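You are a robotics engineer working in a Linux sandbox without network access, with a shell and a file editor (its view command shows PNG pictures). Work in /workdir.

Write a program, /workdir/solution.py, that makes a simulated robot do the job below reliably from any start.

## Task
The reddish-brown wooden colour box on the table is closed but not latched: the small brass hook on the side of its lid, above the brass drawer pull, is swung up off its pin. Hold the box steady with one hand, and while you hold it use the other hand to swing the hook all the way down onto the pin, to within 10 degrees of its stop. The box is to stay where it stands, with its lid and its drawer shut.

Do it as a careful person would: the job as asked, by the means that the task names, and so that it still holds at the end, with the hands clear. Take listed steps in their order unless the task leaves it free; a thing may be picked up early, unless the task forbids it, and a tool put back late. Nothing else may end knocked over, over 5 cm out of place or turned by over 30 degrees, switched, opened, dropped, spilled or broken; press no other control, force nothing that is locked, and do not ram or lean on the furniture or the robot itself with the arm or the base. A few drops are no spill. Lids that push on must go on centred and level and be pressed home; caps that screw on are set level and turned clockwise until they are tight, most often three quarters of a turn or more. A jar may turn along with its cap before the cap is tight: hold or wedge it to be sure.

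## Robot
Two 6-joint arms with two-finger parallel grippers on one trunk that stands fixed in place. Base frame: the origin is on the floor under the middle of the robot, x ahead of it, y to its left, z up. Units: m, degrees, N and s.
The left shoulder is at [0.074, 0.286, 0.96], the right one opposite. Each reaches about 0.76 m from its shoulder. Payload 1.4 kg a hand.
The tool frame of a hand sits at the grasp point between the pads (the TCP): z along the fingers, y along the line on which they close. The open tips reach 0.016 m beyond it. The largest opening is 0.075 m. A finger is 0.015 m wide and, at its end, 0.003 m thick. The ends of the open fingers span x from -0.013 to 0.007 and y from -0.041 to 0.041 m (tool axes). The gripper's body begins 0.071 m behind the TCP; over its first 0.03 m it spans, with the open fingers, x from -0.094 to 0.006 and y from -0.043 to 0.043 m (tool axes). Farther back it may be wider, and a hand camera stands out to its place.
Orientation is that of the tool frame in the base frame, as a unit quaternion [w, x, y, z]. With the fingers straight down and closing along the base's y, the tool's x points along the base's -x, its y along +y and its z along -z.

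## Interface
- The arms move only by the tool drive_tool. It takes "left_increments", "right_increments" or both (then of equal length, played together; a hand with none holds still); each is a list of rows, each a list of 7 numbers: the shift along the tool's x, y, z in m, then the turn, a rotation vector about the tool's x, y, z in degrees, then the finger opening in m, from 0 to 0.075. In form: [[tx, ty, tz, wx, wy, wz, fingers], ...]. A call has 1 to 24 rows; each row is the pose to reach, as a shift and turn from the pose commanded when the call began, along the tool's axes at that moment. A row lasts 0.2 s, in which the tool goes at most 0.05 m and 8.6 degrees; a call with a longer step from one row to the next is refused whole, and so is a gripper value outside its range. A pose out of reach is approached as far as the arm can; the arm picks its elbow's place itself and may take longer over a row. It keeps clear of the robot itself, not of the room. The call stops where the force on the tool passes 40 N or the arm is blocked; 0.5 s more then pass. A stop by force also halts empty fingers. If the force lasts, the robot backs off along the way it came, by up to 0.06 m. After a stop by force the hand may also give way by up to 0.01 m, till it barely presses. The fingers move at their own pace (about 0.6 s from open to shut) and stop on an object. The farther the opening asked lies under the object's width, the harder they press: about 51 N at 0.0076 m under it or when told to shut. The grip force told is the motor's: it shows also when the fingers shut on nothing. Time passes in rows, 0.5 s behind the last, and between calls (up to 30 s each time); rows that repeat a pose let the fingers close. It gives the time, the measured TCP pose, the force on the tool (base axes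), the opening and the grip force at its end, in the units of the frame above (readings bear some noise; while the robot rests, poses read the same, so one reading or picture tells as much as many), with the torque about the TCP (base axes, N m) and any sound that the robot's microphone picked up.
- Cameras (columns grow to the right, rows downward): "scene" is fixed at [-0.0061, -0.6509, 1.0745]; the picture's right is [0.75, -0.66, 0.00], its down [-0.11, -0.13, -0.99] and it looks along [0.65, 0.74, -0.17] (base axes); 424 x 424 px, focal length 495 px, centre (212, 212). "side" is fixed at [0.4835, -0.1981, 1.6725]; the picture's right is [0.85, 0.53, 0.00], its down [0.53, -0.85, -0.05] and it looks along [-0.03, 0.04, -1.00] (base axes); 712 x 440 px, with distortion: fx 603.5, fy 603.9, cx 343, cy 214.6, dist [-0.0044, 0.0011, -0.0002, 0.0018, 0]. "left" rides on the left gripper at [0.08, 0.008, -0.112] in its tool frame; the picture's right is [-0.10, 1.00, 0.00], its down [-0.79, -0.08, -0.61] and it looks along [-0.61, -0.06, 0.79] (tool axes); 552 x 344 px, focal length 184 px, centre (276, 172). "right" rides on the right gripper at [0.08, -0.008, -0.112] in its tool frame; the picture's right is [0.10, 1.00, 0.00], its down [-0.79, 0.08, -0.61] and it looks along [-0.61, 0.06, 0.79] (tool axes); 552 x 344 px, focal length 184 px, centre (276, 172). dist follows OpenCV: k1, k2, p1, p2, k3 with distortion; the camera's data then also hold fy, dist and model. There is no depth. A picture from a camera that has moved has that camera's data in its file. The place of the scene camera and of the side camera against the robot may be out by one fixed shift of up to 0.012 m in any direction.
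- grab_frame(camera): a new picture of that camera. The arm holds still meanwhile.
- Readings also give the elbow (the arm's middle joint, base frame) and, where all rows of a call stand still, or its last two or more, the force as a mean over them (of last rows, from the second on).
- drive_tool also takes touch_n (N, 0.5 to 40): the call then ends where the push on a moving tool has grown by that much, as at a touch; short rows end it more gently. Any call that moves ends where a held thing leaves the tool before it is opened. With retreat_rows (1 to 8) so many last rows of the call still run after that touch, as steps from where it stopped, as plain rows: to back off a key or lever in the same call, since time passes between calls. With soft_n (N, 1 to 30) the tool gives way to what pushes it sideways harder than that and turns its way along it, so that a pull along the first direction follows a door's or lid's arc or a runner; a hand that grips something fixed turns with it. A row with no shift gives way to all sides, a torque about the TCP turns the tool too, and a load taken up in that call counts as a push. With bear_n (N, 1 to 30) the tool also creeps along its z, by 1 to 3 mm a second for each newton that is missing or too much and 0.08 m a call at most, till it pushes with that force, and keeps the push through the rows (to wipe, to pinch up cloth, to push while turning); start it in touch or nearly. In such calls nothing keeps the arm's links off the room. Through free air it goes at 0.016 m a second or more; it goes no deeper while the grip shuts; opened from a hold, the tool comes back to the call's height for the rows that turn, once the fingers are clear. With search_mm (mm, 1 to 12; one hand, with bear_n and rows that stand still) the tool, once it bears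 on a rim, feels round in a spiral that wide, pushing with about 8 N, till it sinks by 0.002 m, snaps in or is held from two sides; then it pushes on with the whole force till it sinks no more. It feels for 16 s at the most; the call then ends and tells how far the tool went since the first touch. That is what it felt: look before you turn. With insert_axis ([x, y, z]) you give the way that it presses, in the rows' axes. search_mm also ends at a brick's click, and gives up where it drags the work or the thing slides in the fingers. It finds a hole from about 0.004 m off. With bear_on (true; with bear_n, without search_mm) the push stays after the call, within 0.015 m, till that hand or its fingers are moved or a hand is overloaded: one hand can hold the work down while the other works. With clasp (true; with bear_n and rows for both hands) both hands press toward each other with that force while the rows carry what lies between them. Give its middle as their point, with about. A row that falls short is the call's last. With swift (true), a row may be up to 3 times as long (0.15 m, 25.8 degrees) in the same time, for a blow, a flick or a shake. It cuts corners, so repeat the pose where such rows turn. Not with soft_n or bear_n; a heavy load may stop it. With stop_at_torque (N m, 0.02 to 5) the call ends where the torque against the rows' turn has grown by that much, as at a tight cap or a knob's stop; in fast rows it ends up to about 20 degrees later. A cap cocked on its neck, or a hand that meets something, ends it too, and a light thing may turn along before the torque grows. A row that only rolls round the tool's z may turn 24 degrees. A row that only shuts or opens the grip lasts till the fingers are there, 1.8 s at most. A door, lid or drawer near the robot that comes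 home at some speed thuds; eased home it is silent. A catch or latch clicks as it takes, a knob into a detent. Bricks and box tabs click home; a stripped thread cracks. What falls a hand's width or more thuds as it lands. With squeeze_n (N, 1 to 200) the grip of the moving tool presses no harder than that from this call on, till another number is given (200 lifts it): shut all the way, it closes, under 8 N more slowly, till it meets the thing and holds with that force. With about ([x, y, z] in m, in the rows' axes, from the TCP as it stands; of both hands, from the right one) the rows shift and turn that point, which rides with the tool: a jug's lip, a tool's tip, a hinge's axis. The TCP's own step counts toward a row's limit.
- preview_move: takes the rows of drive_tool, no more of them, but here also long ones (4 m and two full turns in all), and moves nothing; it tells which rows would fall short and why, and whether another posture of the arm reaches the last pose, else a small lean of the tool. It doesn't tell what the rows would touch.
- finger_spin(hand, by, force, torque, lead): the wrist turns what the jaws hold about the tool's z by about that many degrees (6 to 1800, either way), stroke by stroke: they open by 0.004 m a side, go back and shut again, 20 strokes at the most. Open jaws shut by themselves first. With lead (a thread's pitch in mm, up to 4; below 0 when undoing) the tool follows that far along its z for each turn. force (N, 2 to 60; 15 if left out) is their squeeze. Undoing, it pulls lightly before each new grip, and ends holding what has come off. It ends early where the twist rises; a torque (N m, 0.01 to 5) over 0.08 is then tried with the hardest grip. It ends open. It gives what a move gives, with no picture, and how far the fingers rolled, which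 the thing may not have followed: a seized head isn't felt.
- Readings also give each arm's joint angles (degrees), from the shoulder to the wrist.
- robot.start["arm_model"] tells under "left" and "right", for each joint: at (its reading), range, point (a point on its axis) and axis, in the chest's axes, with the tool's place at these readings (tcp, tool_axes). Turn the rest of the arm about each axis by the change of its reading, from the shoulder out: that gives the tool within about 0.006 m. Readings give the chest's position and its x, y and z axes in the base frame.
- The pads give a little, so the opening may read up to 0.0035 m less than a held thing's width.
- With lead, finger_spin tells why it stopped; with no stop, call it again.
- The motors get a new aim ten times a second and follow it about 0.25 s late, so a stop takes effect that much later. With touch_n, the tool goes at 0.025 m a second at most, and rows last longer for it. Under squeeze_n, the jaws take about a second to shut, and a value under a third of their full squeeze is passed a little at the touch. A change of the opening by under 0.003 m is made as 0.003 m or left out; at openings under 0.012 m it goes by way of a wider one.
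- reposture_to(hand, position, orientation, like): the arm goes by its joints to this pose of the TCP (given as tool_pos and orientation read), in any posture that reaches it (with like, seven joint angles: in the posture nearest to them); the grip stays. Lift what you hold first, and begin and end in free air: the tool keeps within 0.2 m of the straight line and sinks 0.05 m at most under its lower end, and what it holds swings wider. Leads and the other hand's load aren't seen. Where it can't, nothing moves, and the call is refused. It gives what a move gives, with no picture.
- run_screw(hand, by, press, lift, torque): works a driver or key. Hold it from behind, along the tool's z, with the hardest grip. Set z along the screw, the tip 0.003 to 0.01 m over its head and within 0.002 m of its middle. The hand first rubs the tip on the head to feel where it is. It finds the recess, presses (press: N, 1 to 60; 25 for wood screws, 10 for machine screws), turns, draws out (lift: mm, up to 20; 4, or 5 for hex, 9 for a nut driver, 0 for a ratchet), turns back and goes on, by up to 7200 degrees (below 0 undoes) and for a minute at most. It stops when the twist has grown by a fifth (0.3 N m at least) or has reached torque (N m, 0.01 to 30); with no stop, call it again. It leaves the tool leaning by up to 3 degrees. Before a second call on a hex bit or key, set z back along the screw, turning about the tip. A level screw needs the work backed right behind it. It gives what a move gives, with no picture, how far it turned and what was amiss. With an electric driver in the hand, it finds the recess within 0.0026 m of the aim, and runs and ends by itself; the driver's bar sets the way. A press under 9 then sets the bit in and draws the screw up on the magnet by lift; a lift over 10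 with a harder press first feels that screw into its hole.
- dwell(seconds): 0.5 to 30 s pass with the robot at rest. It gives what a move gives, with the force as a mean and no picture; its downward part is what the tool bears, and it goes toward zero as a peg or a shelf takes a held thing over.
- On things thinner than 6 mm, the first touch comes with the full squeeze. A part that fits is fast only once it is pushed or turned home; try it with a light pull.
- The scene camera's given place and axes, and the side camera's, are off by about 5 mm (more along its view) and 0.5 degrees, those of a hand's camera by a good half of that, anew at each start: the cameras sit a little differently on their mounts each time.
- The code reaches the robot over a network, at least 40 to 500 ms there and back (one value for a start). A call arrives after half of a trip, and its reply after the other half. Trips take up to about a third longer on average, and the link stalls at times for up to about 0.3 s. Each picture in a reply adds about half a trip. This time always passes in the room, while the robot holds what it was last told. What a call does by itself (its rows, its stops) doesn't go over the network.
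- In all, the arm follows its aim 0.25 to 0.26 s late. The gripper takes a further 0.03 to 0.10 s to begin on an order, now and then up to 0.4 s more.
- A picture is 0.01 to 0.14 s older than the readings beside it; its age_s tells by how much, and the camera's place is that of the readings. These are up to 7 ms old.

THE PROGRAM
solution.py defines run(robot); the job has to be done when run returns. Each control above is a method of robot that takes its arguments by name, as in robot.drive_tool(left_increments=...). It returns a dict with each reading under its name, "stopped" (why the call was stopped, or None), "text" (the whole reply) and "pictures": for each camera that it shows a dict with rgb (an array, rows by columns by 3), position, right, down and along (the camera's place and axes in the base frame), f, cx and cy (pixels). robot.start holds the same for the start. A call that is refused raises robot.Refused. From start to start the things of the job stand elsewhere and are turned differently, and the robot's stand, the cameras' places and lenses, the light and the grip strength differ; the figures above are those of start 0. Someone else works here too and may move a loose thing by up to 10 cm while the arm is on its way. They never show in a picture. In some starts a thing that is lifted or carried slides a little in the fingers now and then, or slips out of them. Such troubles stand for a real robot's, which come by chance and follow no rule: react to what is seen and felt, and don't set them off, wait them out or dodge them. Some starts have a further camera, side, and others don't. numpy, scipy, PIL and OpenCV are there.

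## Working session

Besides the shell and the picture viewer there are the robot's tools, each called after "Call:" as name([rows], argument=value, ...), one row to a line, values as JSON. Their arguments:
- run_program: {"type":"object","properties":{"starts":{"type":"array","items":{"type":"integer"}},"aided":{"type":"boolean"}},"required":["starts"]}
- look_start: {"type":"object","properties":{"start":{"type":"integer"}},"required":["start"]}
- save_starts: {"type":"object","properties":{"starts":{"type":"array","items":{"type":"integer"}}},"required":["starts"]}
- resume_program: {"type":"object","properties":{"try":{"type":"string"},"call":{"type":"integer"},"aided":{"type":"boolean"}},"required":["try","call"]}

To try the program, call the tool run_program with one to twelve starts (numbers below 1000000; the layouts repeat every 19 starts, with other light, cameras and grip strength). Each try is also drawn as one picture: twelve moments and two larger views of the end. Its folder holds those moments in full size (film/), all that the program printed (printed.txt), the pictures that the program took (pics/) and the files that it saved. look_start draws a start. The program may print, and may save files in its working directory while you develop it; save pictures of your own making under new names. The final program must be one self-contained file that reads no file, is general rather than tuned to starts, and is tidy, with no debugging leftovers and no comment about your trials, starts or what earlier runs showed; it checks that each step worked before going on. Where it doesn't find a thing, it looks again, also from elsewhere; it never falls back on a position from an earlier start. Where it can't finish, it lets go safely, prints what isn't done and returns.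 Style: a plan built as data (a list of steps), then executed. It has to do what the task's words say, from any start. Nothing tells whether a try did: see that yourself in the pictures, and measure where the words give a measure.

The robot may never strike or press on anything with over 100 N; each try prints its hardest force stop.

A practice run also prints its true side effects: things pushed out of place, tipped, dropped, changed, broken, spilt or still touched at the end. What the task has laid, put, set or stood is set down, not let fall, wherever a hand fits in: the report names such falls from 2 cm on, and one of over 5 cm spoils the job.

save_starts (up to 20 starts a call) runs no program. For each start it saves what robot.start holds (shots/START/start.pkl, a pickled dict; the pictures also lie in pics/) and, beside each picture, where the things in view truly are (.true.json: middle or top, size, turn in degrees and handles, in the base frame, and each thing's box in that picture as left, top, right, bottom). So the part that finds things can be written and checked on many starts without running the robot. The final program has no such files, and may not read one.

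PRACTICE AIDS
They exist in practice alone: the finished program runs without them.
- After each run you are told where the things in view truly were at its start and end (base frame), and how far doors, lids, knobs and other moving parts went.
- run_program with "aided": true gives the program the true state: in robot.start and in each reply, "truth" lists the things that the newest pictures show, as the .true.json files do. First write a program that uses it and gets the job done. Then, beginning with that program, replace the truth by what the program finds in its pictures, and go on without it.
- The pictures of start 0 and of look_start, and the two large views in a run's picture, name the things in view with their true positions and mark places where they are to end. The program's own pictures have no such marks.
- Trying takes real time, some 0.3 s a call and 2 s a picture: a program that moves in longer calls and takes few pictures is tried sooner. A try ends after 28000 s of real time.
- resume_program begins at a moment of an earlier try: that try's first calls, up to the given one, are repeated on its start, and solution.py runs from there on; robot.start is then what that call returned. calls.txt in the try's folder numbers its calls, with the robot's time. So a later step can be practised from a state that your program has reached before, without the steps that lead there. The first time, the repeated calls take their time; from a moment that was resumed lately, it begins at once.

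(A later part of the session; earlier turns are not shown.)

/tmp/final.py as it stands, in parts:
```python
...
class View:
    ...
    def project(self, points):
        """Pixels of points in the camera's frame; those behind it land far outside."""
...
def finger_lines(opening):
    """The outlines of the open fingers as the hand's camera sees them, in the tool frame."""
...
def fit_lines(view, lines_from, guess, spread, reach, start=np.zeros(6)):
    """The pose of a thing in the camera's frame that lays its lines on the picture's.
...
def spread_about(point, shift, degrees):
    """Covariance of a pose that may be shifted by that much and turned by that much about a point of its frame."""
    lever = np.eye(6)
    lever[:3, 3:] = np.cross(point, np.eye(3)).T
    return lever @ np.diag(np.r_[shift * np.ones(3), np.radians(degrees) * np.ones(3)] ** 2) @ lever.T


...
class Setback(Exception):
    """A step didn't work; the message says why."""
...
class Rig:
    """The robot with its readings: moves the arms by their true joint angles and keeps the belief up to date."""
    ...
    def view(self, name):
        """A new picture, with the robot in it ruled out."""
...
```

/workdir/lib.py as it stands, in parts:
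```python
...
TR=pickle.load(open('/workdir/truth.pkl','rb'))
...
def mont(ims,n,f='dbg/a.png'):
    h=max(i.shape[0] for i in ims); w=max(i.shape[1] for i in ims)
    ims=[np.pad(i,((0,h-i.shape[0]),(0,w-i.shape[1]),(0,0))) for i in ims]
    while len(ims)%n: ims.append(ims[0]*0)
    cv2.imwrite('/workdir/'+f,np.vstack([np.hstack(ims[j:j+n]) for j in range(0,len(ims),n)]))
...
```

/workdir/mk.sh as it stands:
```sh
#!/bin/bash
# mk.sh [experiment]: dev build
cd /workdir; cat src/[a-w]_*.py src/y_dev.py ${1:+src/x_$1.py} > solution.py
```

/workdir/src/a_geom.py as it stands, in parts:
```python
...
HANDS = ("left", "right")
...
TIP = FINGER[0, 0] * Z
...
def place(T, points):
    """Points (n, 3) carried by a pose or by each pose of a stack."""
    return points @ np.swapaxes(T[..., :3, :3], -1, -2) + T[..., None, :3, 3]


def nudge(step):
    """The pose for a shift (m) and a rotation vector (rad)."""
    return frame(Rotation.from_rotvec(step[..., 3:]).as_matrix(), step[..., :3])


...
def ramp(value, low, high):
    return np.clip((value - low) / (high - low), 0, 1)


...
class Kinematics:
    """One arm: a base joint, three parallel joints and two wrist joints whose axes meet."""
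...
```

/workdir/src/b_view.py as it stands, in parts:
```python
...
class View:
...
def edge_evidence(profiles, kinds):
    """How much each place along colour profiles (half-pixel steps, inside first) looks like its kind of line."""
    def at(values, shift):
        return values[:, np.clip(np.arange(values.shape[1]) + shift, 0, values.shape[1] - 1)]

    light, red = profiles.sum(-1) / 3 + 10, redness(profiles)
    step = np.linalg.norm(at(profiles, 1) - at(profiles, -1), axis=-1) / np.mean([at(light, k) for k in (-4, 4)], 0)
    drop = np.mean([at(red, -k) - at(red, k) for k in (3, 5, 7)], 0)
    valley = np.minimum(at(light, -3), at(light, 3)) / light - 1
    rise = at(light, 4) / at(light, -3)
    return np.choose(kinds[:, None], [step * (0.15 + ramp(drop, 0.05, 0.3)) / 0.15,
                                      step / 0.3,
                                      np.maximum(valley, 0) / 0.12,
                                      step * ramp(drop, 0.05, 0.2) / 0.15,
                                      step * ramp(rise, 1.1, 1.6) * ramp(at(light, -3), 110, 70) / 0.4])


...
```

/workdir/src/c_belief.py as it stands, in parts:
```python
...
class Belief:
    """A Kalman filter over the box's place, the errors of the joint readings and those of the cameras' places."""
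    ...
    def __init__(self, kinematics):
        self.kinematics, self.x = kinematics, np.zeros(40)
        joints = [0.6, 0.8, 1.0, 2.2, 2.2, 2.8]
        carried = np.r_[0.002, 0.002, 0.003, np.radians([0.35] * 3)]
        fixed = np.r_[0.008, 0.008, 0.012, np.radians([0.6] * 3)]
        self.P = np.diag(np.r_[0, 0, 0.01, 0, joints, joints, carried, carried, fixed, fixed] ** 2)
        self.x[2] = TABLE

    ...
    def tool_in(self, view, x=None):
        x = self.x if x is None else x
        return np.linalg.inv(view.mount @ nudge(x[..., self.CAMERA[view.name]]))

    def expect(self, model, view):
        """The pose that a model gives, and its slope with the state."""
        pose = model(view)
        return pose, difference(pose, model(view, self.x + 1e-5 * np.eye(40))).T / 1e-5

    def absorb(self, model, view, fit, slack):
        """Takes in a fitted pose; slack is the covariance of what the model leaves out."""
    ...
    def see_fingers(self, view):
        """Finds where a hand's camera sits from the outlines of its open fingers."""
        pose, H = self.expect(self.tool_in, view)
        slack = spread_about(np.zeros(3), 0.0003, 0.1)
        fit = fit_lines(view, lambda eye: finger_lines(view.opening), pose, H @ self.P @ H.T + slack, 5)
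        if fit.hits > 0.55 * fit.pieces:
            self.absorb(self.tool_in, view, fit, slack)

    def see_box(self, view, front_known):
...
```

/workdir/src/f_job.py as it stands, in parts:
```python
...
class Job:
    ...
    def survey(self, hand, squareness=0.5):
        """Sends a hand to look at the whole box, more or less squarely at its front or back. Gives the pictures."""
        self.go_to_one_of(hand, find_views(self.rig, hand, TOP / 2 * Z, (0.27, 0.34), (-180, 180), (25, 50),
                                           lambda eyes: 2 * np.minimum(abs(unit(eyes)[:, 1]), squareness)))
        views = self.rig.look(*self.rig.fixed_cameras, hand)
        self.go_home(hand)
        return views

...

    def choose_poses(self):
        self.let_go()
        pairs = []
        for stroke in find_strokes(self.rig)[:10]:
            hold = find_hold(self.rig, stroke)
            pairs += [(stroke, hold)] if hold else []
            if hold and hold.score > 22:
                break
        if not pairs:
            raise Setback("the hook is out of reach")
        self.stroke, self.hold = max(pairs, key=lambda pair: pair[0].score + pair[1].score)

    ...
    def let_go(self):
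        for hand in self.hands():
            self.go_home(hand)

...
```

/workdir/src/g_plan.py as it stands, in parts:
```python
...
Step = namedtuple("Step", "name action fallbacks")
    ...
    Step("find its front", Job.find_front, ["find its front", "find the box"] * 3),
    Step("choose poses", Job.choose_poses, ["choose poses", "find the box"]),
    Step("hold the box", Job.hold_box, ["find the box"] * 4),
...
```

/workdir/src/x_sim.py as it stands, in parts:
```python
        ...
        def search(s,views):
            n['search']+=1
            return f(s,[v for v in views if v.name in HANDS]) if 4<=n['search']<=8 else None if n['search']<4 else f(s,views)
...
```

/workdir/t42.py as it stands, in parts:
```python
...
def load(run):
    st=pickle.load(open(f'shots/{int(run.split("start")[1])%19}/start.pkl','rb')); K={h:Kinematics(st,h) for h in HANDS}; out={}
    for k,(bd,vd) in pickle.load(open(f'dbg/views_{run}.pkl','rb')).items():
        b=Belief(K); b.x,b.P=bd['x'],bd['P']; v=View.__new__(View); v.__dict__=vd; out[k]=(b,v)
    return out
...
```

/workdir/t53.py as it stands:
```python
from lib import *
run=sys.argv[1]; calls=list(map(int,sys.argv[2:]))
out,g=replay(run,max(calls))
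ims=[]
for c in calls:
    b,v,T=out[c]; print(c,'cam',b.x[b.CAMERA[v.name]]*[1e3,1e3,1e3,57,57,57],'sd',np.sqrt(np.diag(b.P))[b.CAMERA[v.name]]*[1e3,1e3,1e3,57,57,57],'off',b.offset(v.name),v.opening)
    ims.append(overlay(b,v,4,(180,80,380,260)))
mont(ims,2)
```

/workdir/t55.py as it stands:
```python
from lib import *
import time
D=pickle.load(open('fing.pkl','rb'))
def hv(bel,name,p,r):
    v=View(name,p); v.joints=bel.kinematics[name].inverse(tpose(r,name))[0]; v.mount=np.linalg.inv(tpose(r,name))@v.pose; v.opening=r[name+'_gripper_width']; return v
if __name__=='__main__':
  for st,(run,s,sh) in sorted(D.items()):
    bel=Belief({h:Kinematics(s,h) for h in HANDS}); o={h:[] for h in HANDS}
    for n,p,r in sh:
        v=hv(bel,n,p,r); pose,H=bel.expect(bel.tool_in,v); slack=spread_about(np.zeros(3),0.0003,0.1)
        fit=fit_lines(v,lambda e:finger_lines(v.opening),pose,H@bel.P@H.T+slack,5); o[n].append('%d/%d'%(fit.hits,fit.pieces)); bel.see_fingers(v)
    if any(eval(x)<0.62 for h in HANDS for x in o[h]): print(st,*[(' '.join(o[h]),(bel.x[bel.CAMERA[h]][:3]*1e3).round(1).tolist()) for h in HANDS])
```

```bash
cd /workdir && cat > t56.py <<'EOF'
from t55 import *
ims=[]
for st,h in ((69,'right'),(14,'right'),(3,'right')):
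    run,s,sh=D[st]; bel=Belief({h:Kinematics(s,h) for h in HANDS})
    for n,p,r in [x for x in sh if x[0]==h][:2]:
        v=hv(bel,n,p,r); pose,H=bel.expect(bel.tool_in,v); slack=spread_about(np.zeros(3),0.0003,0.1)
        fit=fit_lines(v,lambda e:finger_lines(v.opening),pose,H@bel.P@H.T+slack,5); sc=3
        im=cv2.resize(v.rgb.astype(np.uint8)[:,:,::-1],None,fx=sc,fy=sc,interpolation=cv2.INTER_CUBIC); S=lambda p:tuple(int(round(x*16)) for x in ((p+.5)*sc-.5))
        for T,col in ((pose,(0,0,255)),(fit.pose,(255,255,0))):
            for a,b,o,k in finger_lines(v.opening):
                for x in v.project(place(T,np.linspace(a,b,4))): cv2.circle(im,S(x),14,col,-1,cv2.LINE_AA,4)
        ims.append(im[120*sc:260*sc,150*sc:420*sc]); bel.see_fingers(v)
mont(ims,2)
EOF
python3 t56.py
```

```text
(no output)
```

View /workdir/dbg/a.png

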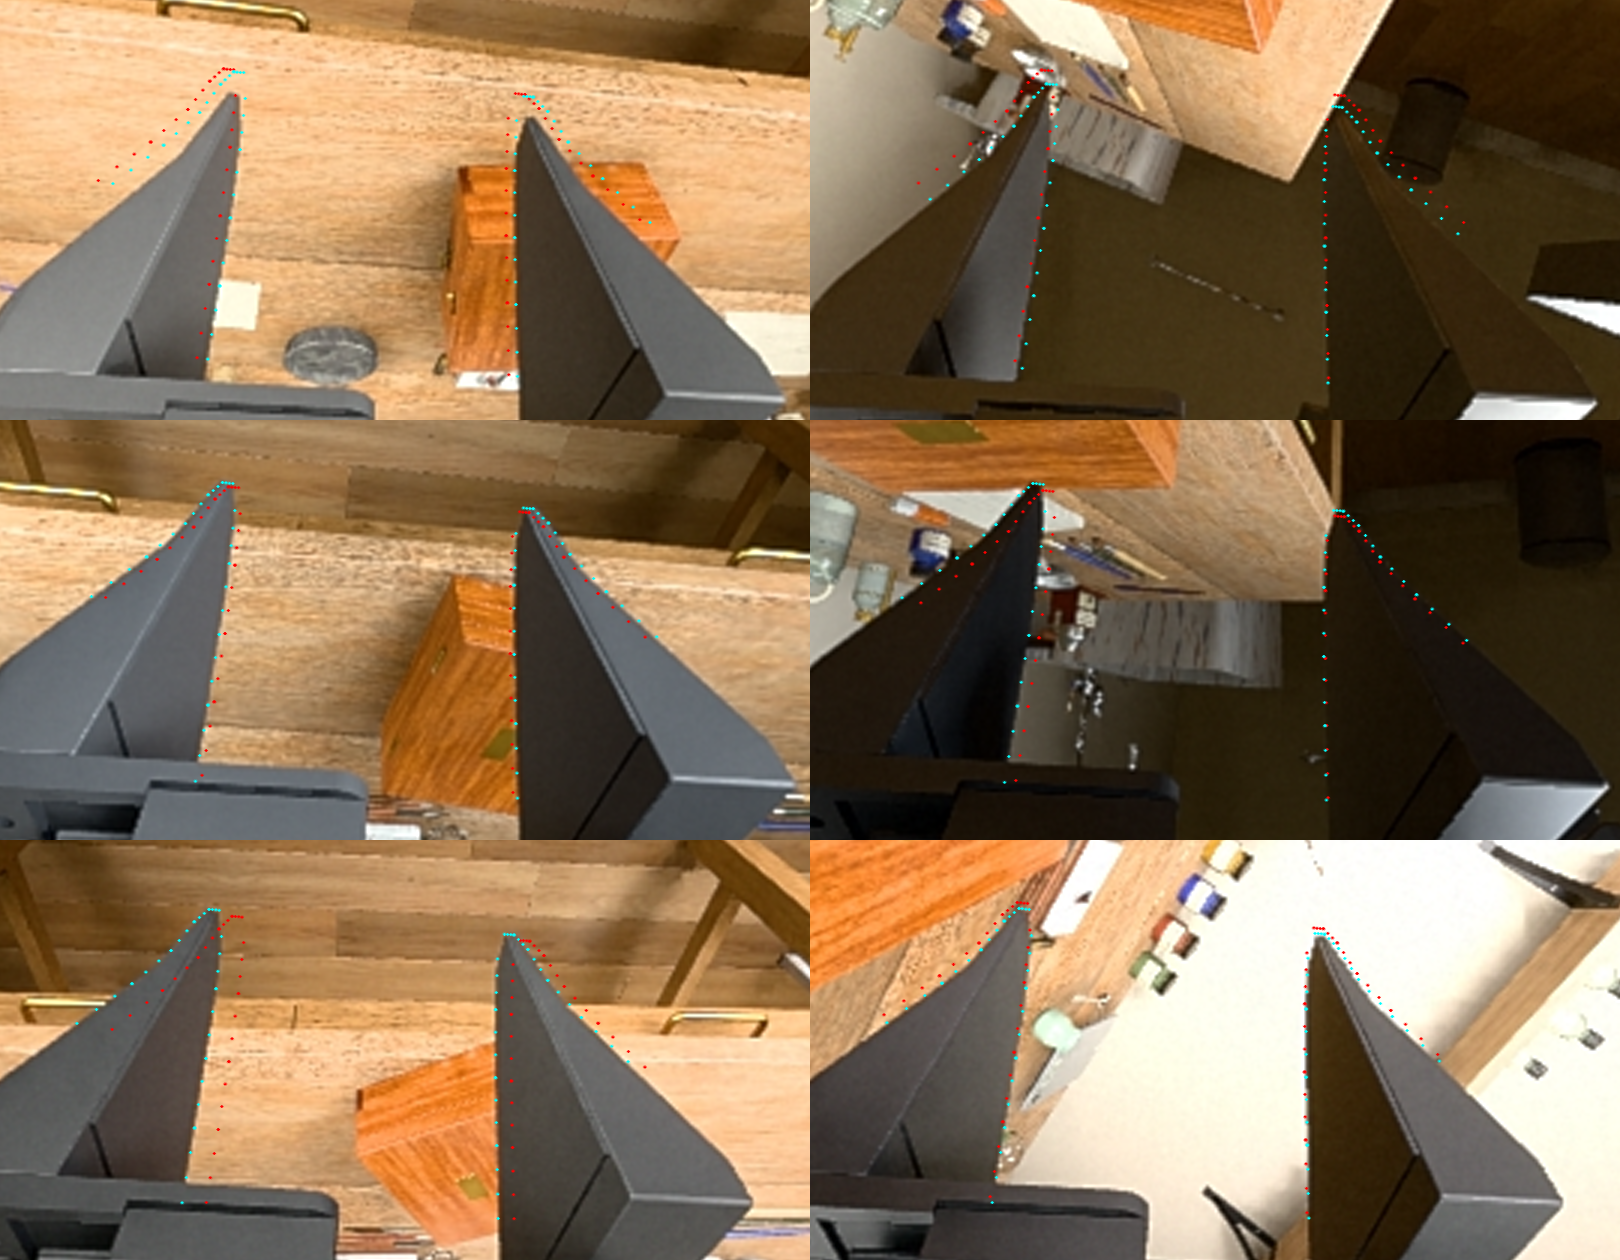

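```bash
cd /workdir && cp -r src old/src_v3 && python3 - <<'EOF'
p='src/b_view.py'; s=open(p).read()
s=s.replace('''    rise = at(light, 4) / at(light, -3)
''','''    darker = ramp(at(light, 4) / at(light, -3), 1.1, 1.6) * ramp(at(light, -3), 110, 70)
    greyer = ramp(-drop, 0.05, 0.15) * ramp(at(red, -4), 0.25, 0.15) * ramp(at(light, -3), 200, 160)
''').replace('''step * ramp(rise, 1.1, 1.6) * ramp(at(light, -3), 110, 70) / 0.4])''','''step * np.maximum(darker / 0.4, greyer / 0.25)])''')
open(p,'w').write(s)
EOF
cat > t57.py <<'EOF'
from t55 import *
R=[];O={}
for st,(run,s,sh) in sorted(D.items()):
    bel=Belief({h:Kinematics(s,h) for h in HANDS}); o={h:[] for h in HANDS}; tips={h:[] for h in HANDS}
    for n,p,r in sh:
        v=hv(bel,n,p,r); b0=Belief(bel.kinematics); pose,H=b0.expect(b0.tool_in,v); slack=spread_about(np.zeros(3),0.0003,0.1)
        fit=fit_lines(v,lambda e:finger_lines(v.opening),pose,H@b0.P@H.T+slack,5); o[n].append(fit.hits/fit.pieces); bel.see_fingers(v)
        tips[n].append((place(fit.pose,TIP[None])[0]*1e3,place(bel.tool_in(v),TIP[None])[0]*1e3))
    for h in HANDS:
        R.append((o[h][0],max(o[h]),st,h)); O[st,h]=(o[h],tips[h])
R.sort(); print([(round(a,2),round(b,2),c,d[0]) for a,b,c,d in np.array(R,object)[:10].tolist()] if 0 else ' '.join('%d%s %.2f/%.2f'%(c,d[0],a,b) for a,b,c,d in R[:12])); print(np.percentile([r[0] for r in R],[0,5,25,50]))
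pickle.dump(O,open(sys.argv[1],'wb'))
E=np.array([t[0][0]-t[1][0] for o,t in O.values() if len(o)>1 and o[0]>.55 and o[1]>.85]); print('first-second',len(E),E.mean(0),E.std(0),abs(E).max(0))
EOF
python3 t57.py new.pkl; cp src/b_view.py /tmp/b_new.py; cp old/src_v3/b_view.py src/; python3 t57.py old.pkl; cp /tmp/b_new.py src/b_view.py
```

```text
87l 0.93/0.94 45l 0.93/0.95 69r 0.93/0.93 50l 0.94/0.94 56r 0.94/0.98 8r 0.95/0.95 22r 0.95/0.95 1r 0.95/0.98 61r 0.95/0.98 68r 0.95/0.98 16l 0.95/0.98 60r 0.95/0.95
[0.93 0.95 0.96 0.98]
first-second 112 [ 0.   -0.3   0.19] [0.07 0.22 0.26] [0.25 0.88 1.14]
69r 0.32/0.32 22r 0.32/0.93 30r 0.32/0.98 14r 0.35/0.61 54r 0.52/0.98 73r 0.54/0.96 83l 0.54/0.97 71l 0.55/0.91 1l 0.58/1.00 3r 0.59/0.81 52r 0.61/0.93 81r 0.61/0.97
[0.32 0.54 0.68 0.77]
first-second 107 [-0.   -0.23  0.31] [0.06 0.18 0.22] [0.22 0.67 1.  ]
```

```bash
cd /workdir && cat > t58.py <<'EOF'
from t55 import *
rng=np.random.default_rng(0); res={5:[],8:[],11:[]}
for st,(run,s,sh) in sorted(D.items()):
    K={h:Kinematics(s,h) for h in HANDS}
    for n,p,r in sh[:2]:
        b=Belief(K); v=hv(b,n,p,r); pose,H=b.expect(b.tool_in,v); C=H@b.P@H.T+spread_about(np.zeros(3),0.0003,0.1); L=lambda e:finger_lines(v.opening)
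        ref=fit_lines(v,L,pose,C,5).pose
        for k in range(3):
            g=ref@nudge(2*np.linalg.cholesky(C)@rng.normal(size=6))
            for reach in res:
                f=fit_lines(v,L,g,C,reach); res[reach].append((f.hits/f.pieces,np.linalg.norm(place(f.pose,TIP[None])-place(ref,TIP[None]))*1e3))
for k,A in res.items():
    A=np.array(A); ok=A[:,0]>0.7; print(k,len(A),ok.mean(),A[ok,1].max(),np.sort(A[:,0])[:12])
EOF
python3 t58.py
```

```text
5 348 0.9511494252873564 1.635489586772102 [0.03 0.14 0.16 0.28 0.3  0.51 0.52 0.52 0.54 0.54 0.55 0.55]
8 348 0.9827586206896551 1.6375821798107535 [0.54 0.54 0.55 0.56 0.56 0.58 0.82 0.88 0.88 0.88 0.89 0.89]
11 348 0.9913793103448276 1.6348587705603084 [0.54 0.54 0.58 0.82 0.88 0.89 0.89 0.89 0.9  0.91 0.91 0.91]
```

```bash
cd /workdir && python3 - <<'EOF'
p='src/c_belief.py'; s=open(p).read()
s=s.replace('''H @ self.P @ H.T + slack, 5)
        if fit.hits > 0.55 * fit.pieces:
            self.absorb(self.tool_in, view, fit, slack)
''','''H @ self.P @ H.T + slack, 11)
        if fit.hits > 0.7 * fit.pieces:
            self.absorb(self.tool_in, view, fit, slack)
            self.fingers_seen.add(view.name)
''').replace("self.kinematics, self.x = kinematics, np.zeros(40)","self.kinematics, self.x, self.fingers_seen = kinematics, np.zeros(40), set()")
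open(p,'w').write(s)
p='src/f_job.py'; s=open(p).read()
s=s.replace('''    def choose_poses(self):
''','''    def find_fingers(self):
        """Each hand's camera must have made out its own fingers; if not, it tries against another background."""
        self.let_go()
        for hand in HANDS * 3:
            if hand not in self.rig.belief.fingers_seen:
                self.survey(hand, self.rig.rng.uniform(0, 0.9))
        if self.rig.belief.fingers_seen != set(HANDS):
            raise Setback("a hand's camera does not make out its fingers")

    def choose_poses(self):
''')
open(p,'w').write(s)
p='src/g_plan.py'; s=open(p).read()
s=s.replace('''    Step("choose poses"''','''    Step("find the fingers", Job.find_fingers, ["find the box"] * 2),
    Step("choose poses"''')
open(p,'w').write(s)
EOF
sed -i 's/slack,5); o\[n\]/slack,11); o[n]/' t57.py; python3 t57.py new.pkl; grep -n "fingers_seen" src/*.py | cut -c1-60; python3 t53.py 027_start72 59 61 63 65 | tail -4
```

```text
87l 0.93/0.94 45l 0.93/0.95 69r 0.93/0.93 50l 0.94/0.95 56r 0.94/0.98 8r 0.95/0.95 22r 0.95/0.95 1r 0.95/0.98 61r 0.95/0.98 68r 0.95/0.98 16l 0.95/0.98 60r 0.95/0.95
[0.93 0.95 0.96 0.98]
first-second 112 [ 0.   -0.3   0.19] [0.07 0.22 0.26] [0.25 0.88 1.15]
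src/c_belief.py:11:        self.kinematics, self.x, self.fin
src/c_belief.py:78:            self.fingers_seen.add(view.na
src/f_job.py:103:            if hand not in self.rig.belief.
src/f_job.py:105:        if self.rig.belief.fingers_seen != Traceback (most recent call last):
  File "/workdir/t53.py", line 6, in <module>
    b,v,T=out[c]; print(c,'cam',b.x[b.CAMERA[v.name]]*[1e3,1e3,1e3,57,57,57],'sd',np.sqrt(np.diag(b.P))[b.CAMERA[v.name]]*[1e3,1e3,1e3,57,57,57],'off',b.offset(v.name),v.opening)
          ~~~^^^
KeyError: 59
```

View /workdir/dbg/a.png

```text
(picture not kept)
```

Call:
save_starts(starts=[1000,1001,1002,1003,1004,1005,1006,1007,1008,1009,1010,1011,1012,1013,1014,1015,1016,1017,1018,1019])

```text
shots/1000: start.pkl, pics/000_scene.true.json, pics/000_right.true.json, pics/000_left.true.json, pics/000_side.true.json
shots/1001: start.pkl, pics/000_scene.true.json, pics/000_right.true.json, pics/000_left.true.json, pics/000_side.true.json
shots/1002: start.pkl, pics/000_scene.true.json, pics/000_right.true.json, pics/000_left.true.json, pics/000_side.true.json
shots/1003: start.pkl, pics/000_scene.true.json, pics/000_right.true.json, pics/000_left.true.json, pics/000_side.true.json
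shots/1004: start.pkl, pics/000_scene.true.json, pics/000_right.true.json, pics/000_left.true.json, pics/000_side.true.json
shots/1005: start.pkl, pics/000_scene.true.json, pics/000_right.true.json, pics/000_left.true.json, pics/000_side.true.json
shots/1006: start.pkl, pics/000_scene.true.json, pics/000_right.true.json, pics/000_left.true.json, pics/000_side.true.json
shots/1007: start.pkl, pics/000_scene.true.json, pics/000_right.true.json, pics/000_left.true.json, pics/000_side.true.json
shots/1008: start.pkl, pics/000_scene.true.json, pics/000_right.true.json, pics/000_left.true.json, pics/000_side.true.json
shots/1009: start.pkl, pics/000_scene.true.json, pics/000_right.true.json, pics/000_left.true.json, pics/000_side.true.json
shots/1010: start.pkl, pics/000_scene.true.json, pics/000_right.true.json, pics/000_left.true.json, pics/000_side.true.json
shots/1011: start.pkl, pics/000_scene.true.json, pics/000_right.true.json, pics/000_left.true.json, pics/000_side.true.json
shots/1012: start.pkl, pics/000_scene.true.json, pics/000_right.true.json, pics/000_left.true.json, pics/000_side.true.json
shots/1013: start.pkl, pics/000_scene.true.json, pics/000_right.true.json, pics/000_left.true.json, pics/000_side.true.json
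shots/1014: start.pkl, pics/000_scene.true.json, pics/000_right.true.json, pics/000_left.true.json, pics/000_side.true.json
shots/1015: start.pkl, pics/000_scene.true.json, pics/000_right.true.json, pics/000_left.true.json, pics/000_side.true.json
shots/1016: start.pkl, pics/000_scene.true.json, pics/000_right.true.json, pics/000_left.true.json, pics/000_side.true.json
shots/1017: start.pkl, pics/000_scene.true.json, pics/000_right.true.json, pics/000_left.true.json, pics/000_side.true.json
shots/1018: start.pkl, pics/000_scene.true.json, pics/000_right.true.json, pics/000_left.true.json, pics/000_side.true.json
shots/1019: start.pkl, pics/000_scene.true.json, pics/000_right.true.json, pics/000_left.true.json, pics/000_side.true.json
```

```bash
cd /workdir && cat t45.py
```

```text
from lib import *
import multiprocessing as mp, time
class Fake:
    def __init__(s,st): s.start=st
    def grab_frame(s,camera): return s.start
def job(a):
    i,side=a; st=pickle.load(open(f'shots/{i}/start.pkl','rb'))
    if not side: st['pictures'].pop('side')
    rig=Rig(Fake(st)); t=time.time(); s=rig.search([rig.view(n) for n in rig.fixed_cameras+list(HANDS)])
    if not s: return f'{i} {side} NONE'
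    x=s.belief.x; return f'{i} {side} err {(x[:3]-TR[i][:3])*1e3} {(x[3]-TR[i][3]+90)%180-90:.1f} share {s.share:.2f} {s.hits} {s.pieces} {time.time()-t:.0f}s'
if __name__=='__main__':
    with mp.Pool(2) as p:
        for r in p.map(job,[(i,s) for s in (1,0) for i in range(19)]): print(r)
```

Call:
save_starts(starts=[1020,1021,1022,1023,1024,1025,1026,1027,1028,1029,1030,1031,1032,1033,1034,1035,1036,1037])

```text
shots/1020: start.pkl, pics/000_scene.true.json, pics/000_right.true.json, pics/000_left.true.json, pics/000_side.true.json
shots/1021: start.pkl, pics/000_scene.true.json, pics/000_right.true.json, pics/000_left.true.json, pics/000_side.true.json
shots/1022: start.pkl, pics/000_scene.true.json, pics/000_right.true.json, pics/000_left.true.json, pics/000_side.true.json
shots/1023: start.pkl, pics/000_scene.true.json, pics/000_right.true.json, pics/000_left.true.json, pics/000_side.true.json
shots/1024: start.pkl, pics/000_scene.true.json, pics/000_right.true.json, pics/000_left.true.json, pics/000_side.true.json
shots/1025: start.pkl, pics/000_scene.true.json, pics/000_right.true.json, pics/000_left.true.json, pics/000_side.true.json
shots/1026: start.pkl, pics/000_scene.true.json, pics/000_right.true.json, pics/000_left.true.json, pics/000_side.true.json
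shots/1027: start.pkl, pics/000_scene.true.json, pics/000_right.true.json, pics/000_left.true.json, pics/000_side.true.json
shots/1028: start.pkl, pics/000_scene.true.json, pics/000_right.true.json, pics/000_left.true.json, pics/000_side.true.json
shots/1029: start.pkl, pics/000_scene.true.json, pics/000_right.true.json, pics/000_left.true.json, pics/000_side.true.json
shots/1030: start.pkl, pics/000_scene.true.json, pics/000_right.true.json, pics/000_left.true.json, pics/000_side.true.json
shots/1031: start.pkl, pics/000_scene.true.json, pics/000_right.true.json, pics/000_left.true.json, pics/000_side.true.json
shots/1032: start.pkl, pics/000_scene.true.json, pics/000_right.true.json, pics/000_left.true.json, pics/000_side.true.json
shots/1033: start.pkl, pics/000_scene.true.json, pics/000_right.true.json, pics/000_left.true.json, pics/000_side.true.json
shots/1034: start.pkl, pics/000_scene.true.json, pics/000_right.true.json, pics/000_left.true.json, pics/000_side.true.json
shots/1035: start.pkl, pics/000_scene.true.json, pics/000_right.true.json, pics/000_left.true.json, pics/000_side.true.json
shots/1036: start.pkl, pics/000_scene.true.json, pics/000_right.true.json, pics/000_left.true.json, pics/000_side.true.json
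shots/1037: start.pkl, pics/000_scene.true.json, pics/000_right.true.json, pics/000_left.true.json, pics/000_side.true.json
```

```bash
cd /workdir && cat > t59.py <<'EOF'
from lib import *
import multiprocessing as mp, time
class Fake:
    def __init__(s,st): s.start=st
    def grab_frame(s,camera): return s.start
def job(a):
    i,side=a; st=pickle.load(open(f'shots/{i}/start.pkl','rb'))
    if not side: st['pictures'].pop('side',0)
    rig=Rig(Fake(st)); t=time.time(); s=rig.search([rig.view(n) for n in rig.fixed_cameras+list(HANDS)]); f=len(rig.belief.fingers_seen)
    if not s: return f'{i} {side} NONE fingers {f}'
    x=s.belief.x; T=TR[i%19]; e=(x[:3]-T[:3])*1e3; dy=(x[3]-T[3]+90)%180-90
    if abs(e).max()>25 or abs(dy)>3 or s.share<0.7 or f<2: return f'{i} {side} err {e} {dy:.1f} share {s.share:.2f} {s.hits} {s.pieces} fingers {f}'
if __name__=='__main__':
    with mp.Pool(2) as p:
        R=p.map(job,[(i,s) for s in (1,0) for i in range(1000,1038)],1)
    print(len(R)); print('\n'.join(r for r in R if r))
EOF
time OMP_NUM_THREADS=1 OPENBLAS_NUM_THREADS=1 python3 t59.py
```

```text
76
1005 0 NONE fingers 2
1008 0 err [ 2.59 -6.82 -0.28] 0.7 share 0.68 [24.  0.  0.] [27.1  0.   0. ] fingers 2
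1018 0 err [-9.18 -1.98  0.05] -0.3 share 0.65 [62.  0.  0.] [76.8  0.  10.8] fingers 2
1030 0 err [ 25.02 -15.4    5.52] -0.5 share 0.78 [63.  0.  0.] [73.  0.  0.] fingers 2
1034 0 err [ -1.09 -26.64  -0.34] -0.6 share 0.68 [26.  0.  0.] [30.3  0.   0. ] fingers 2
real	1m58.050s
user	3m42.796s
sys	0m7.134s
```

```bash
cd /workdir && ./mk.sh
```

```text
(no output)
```

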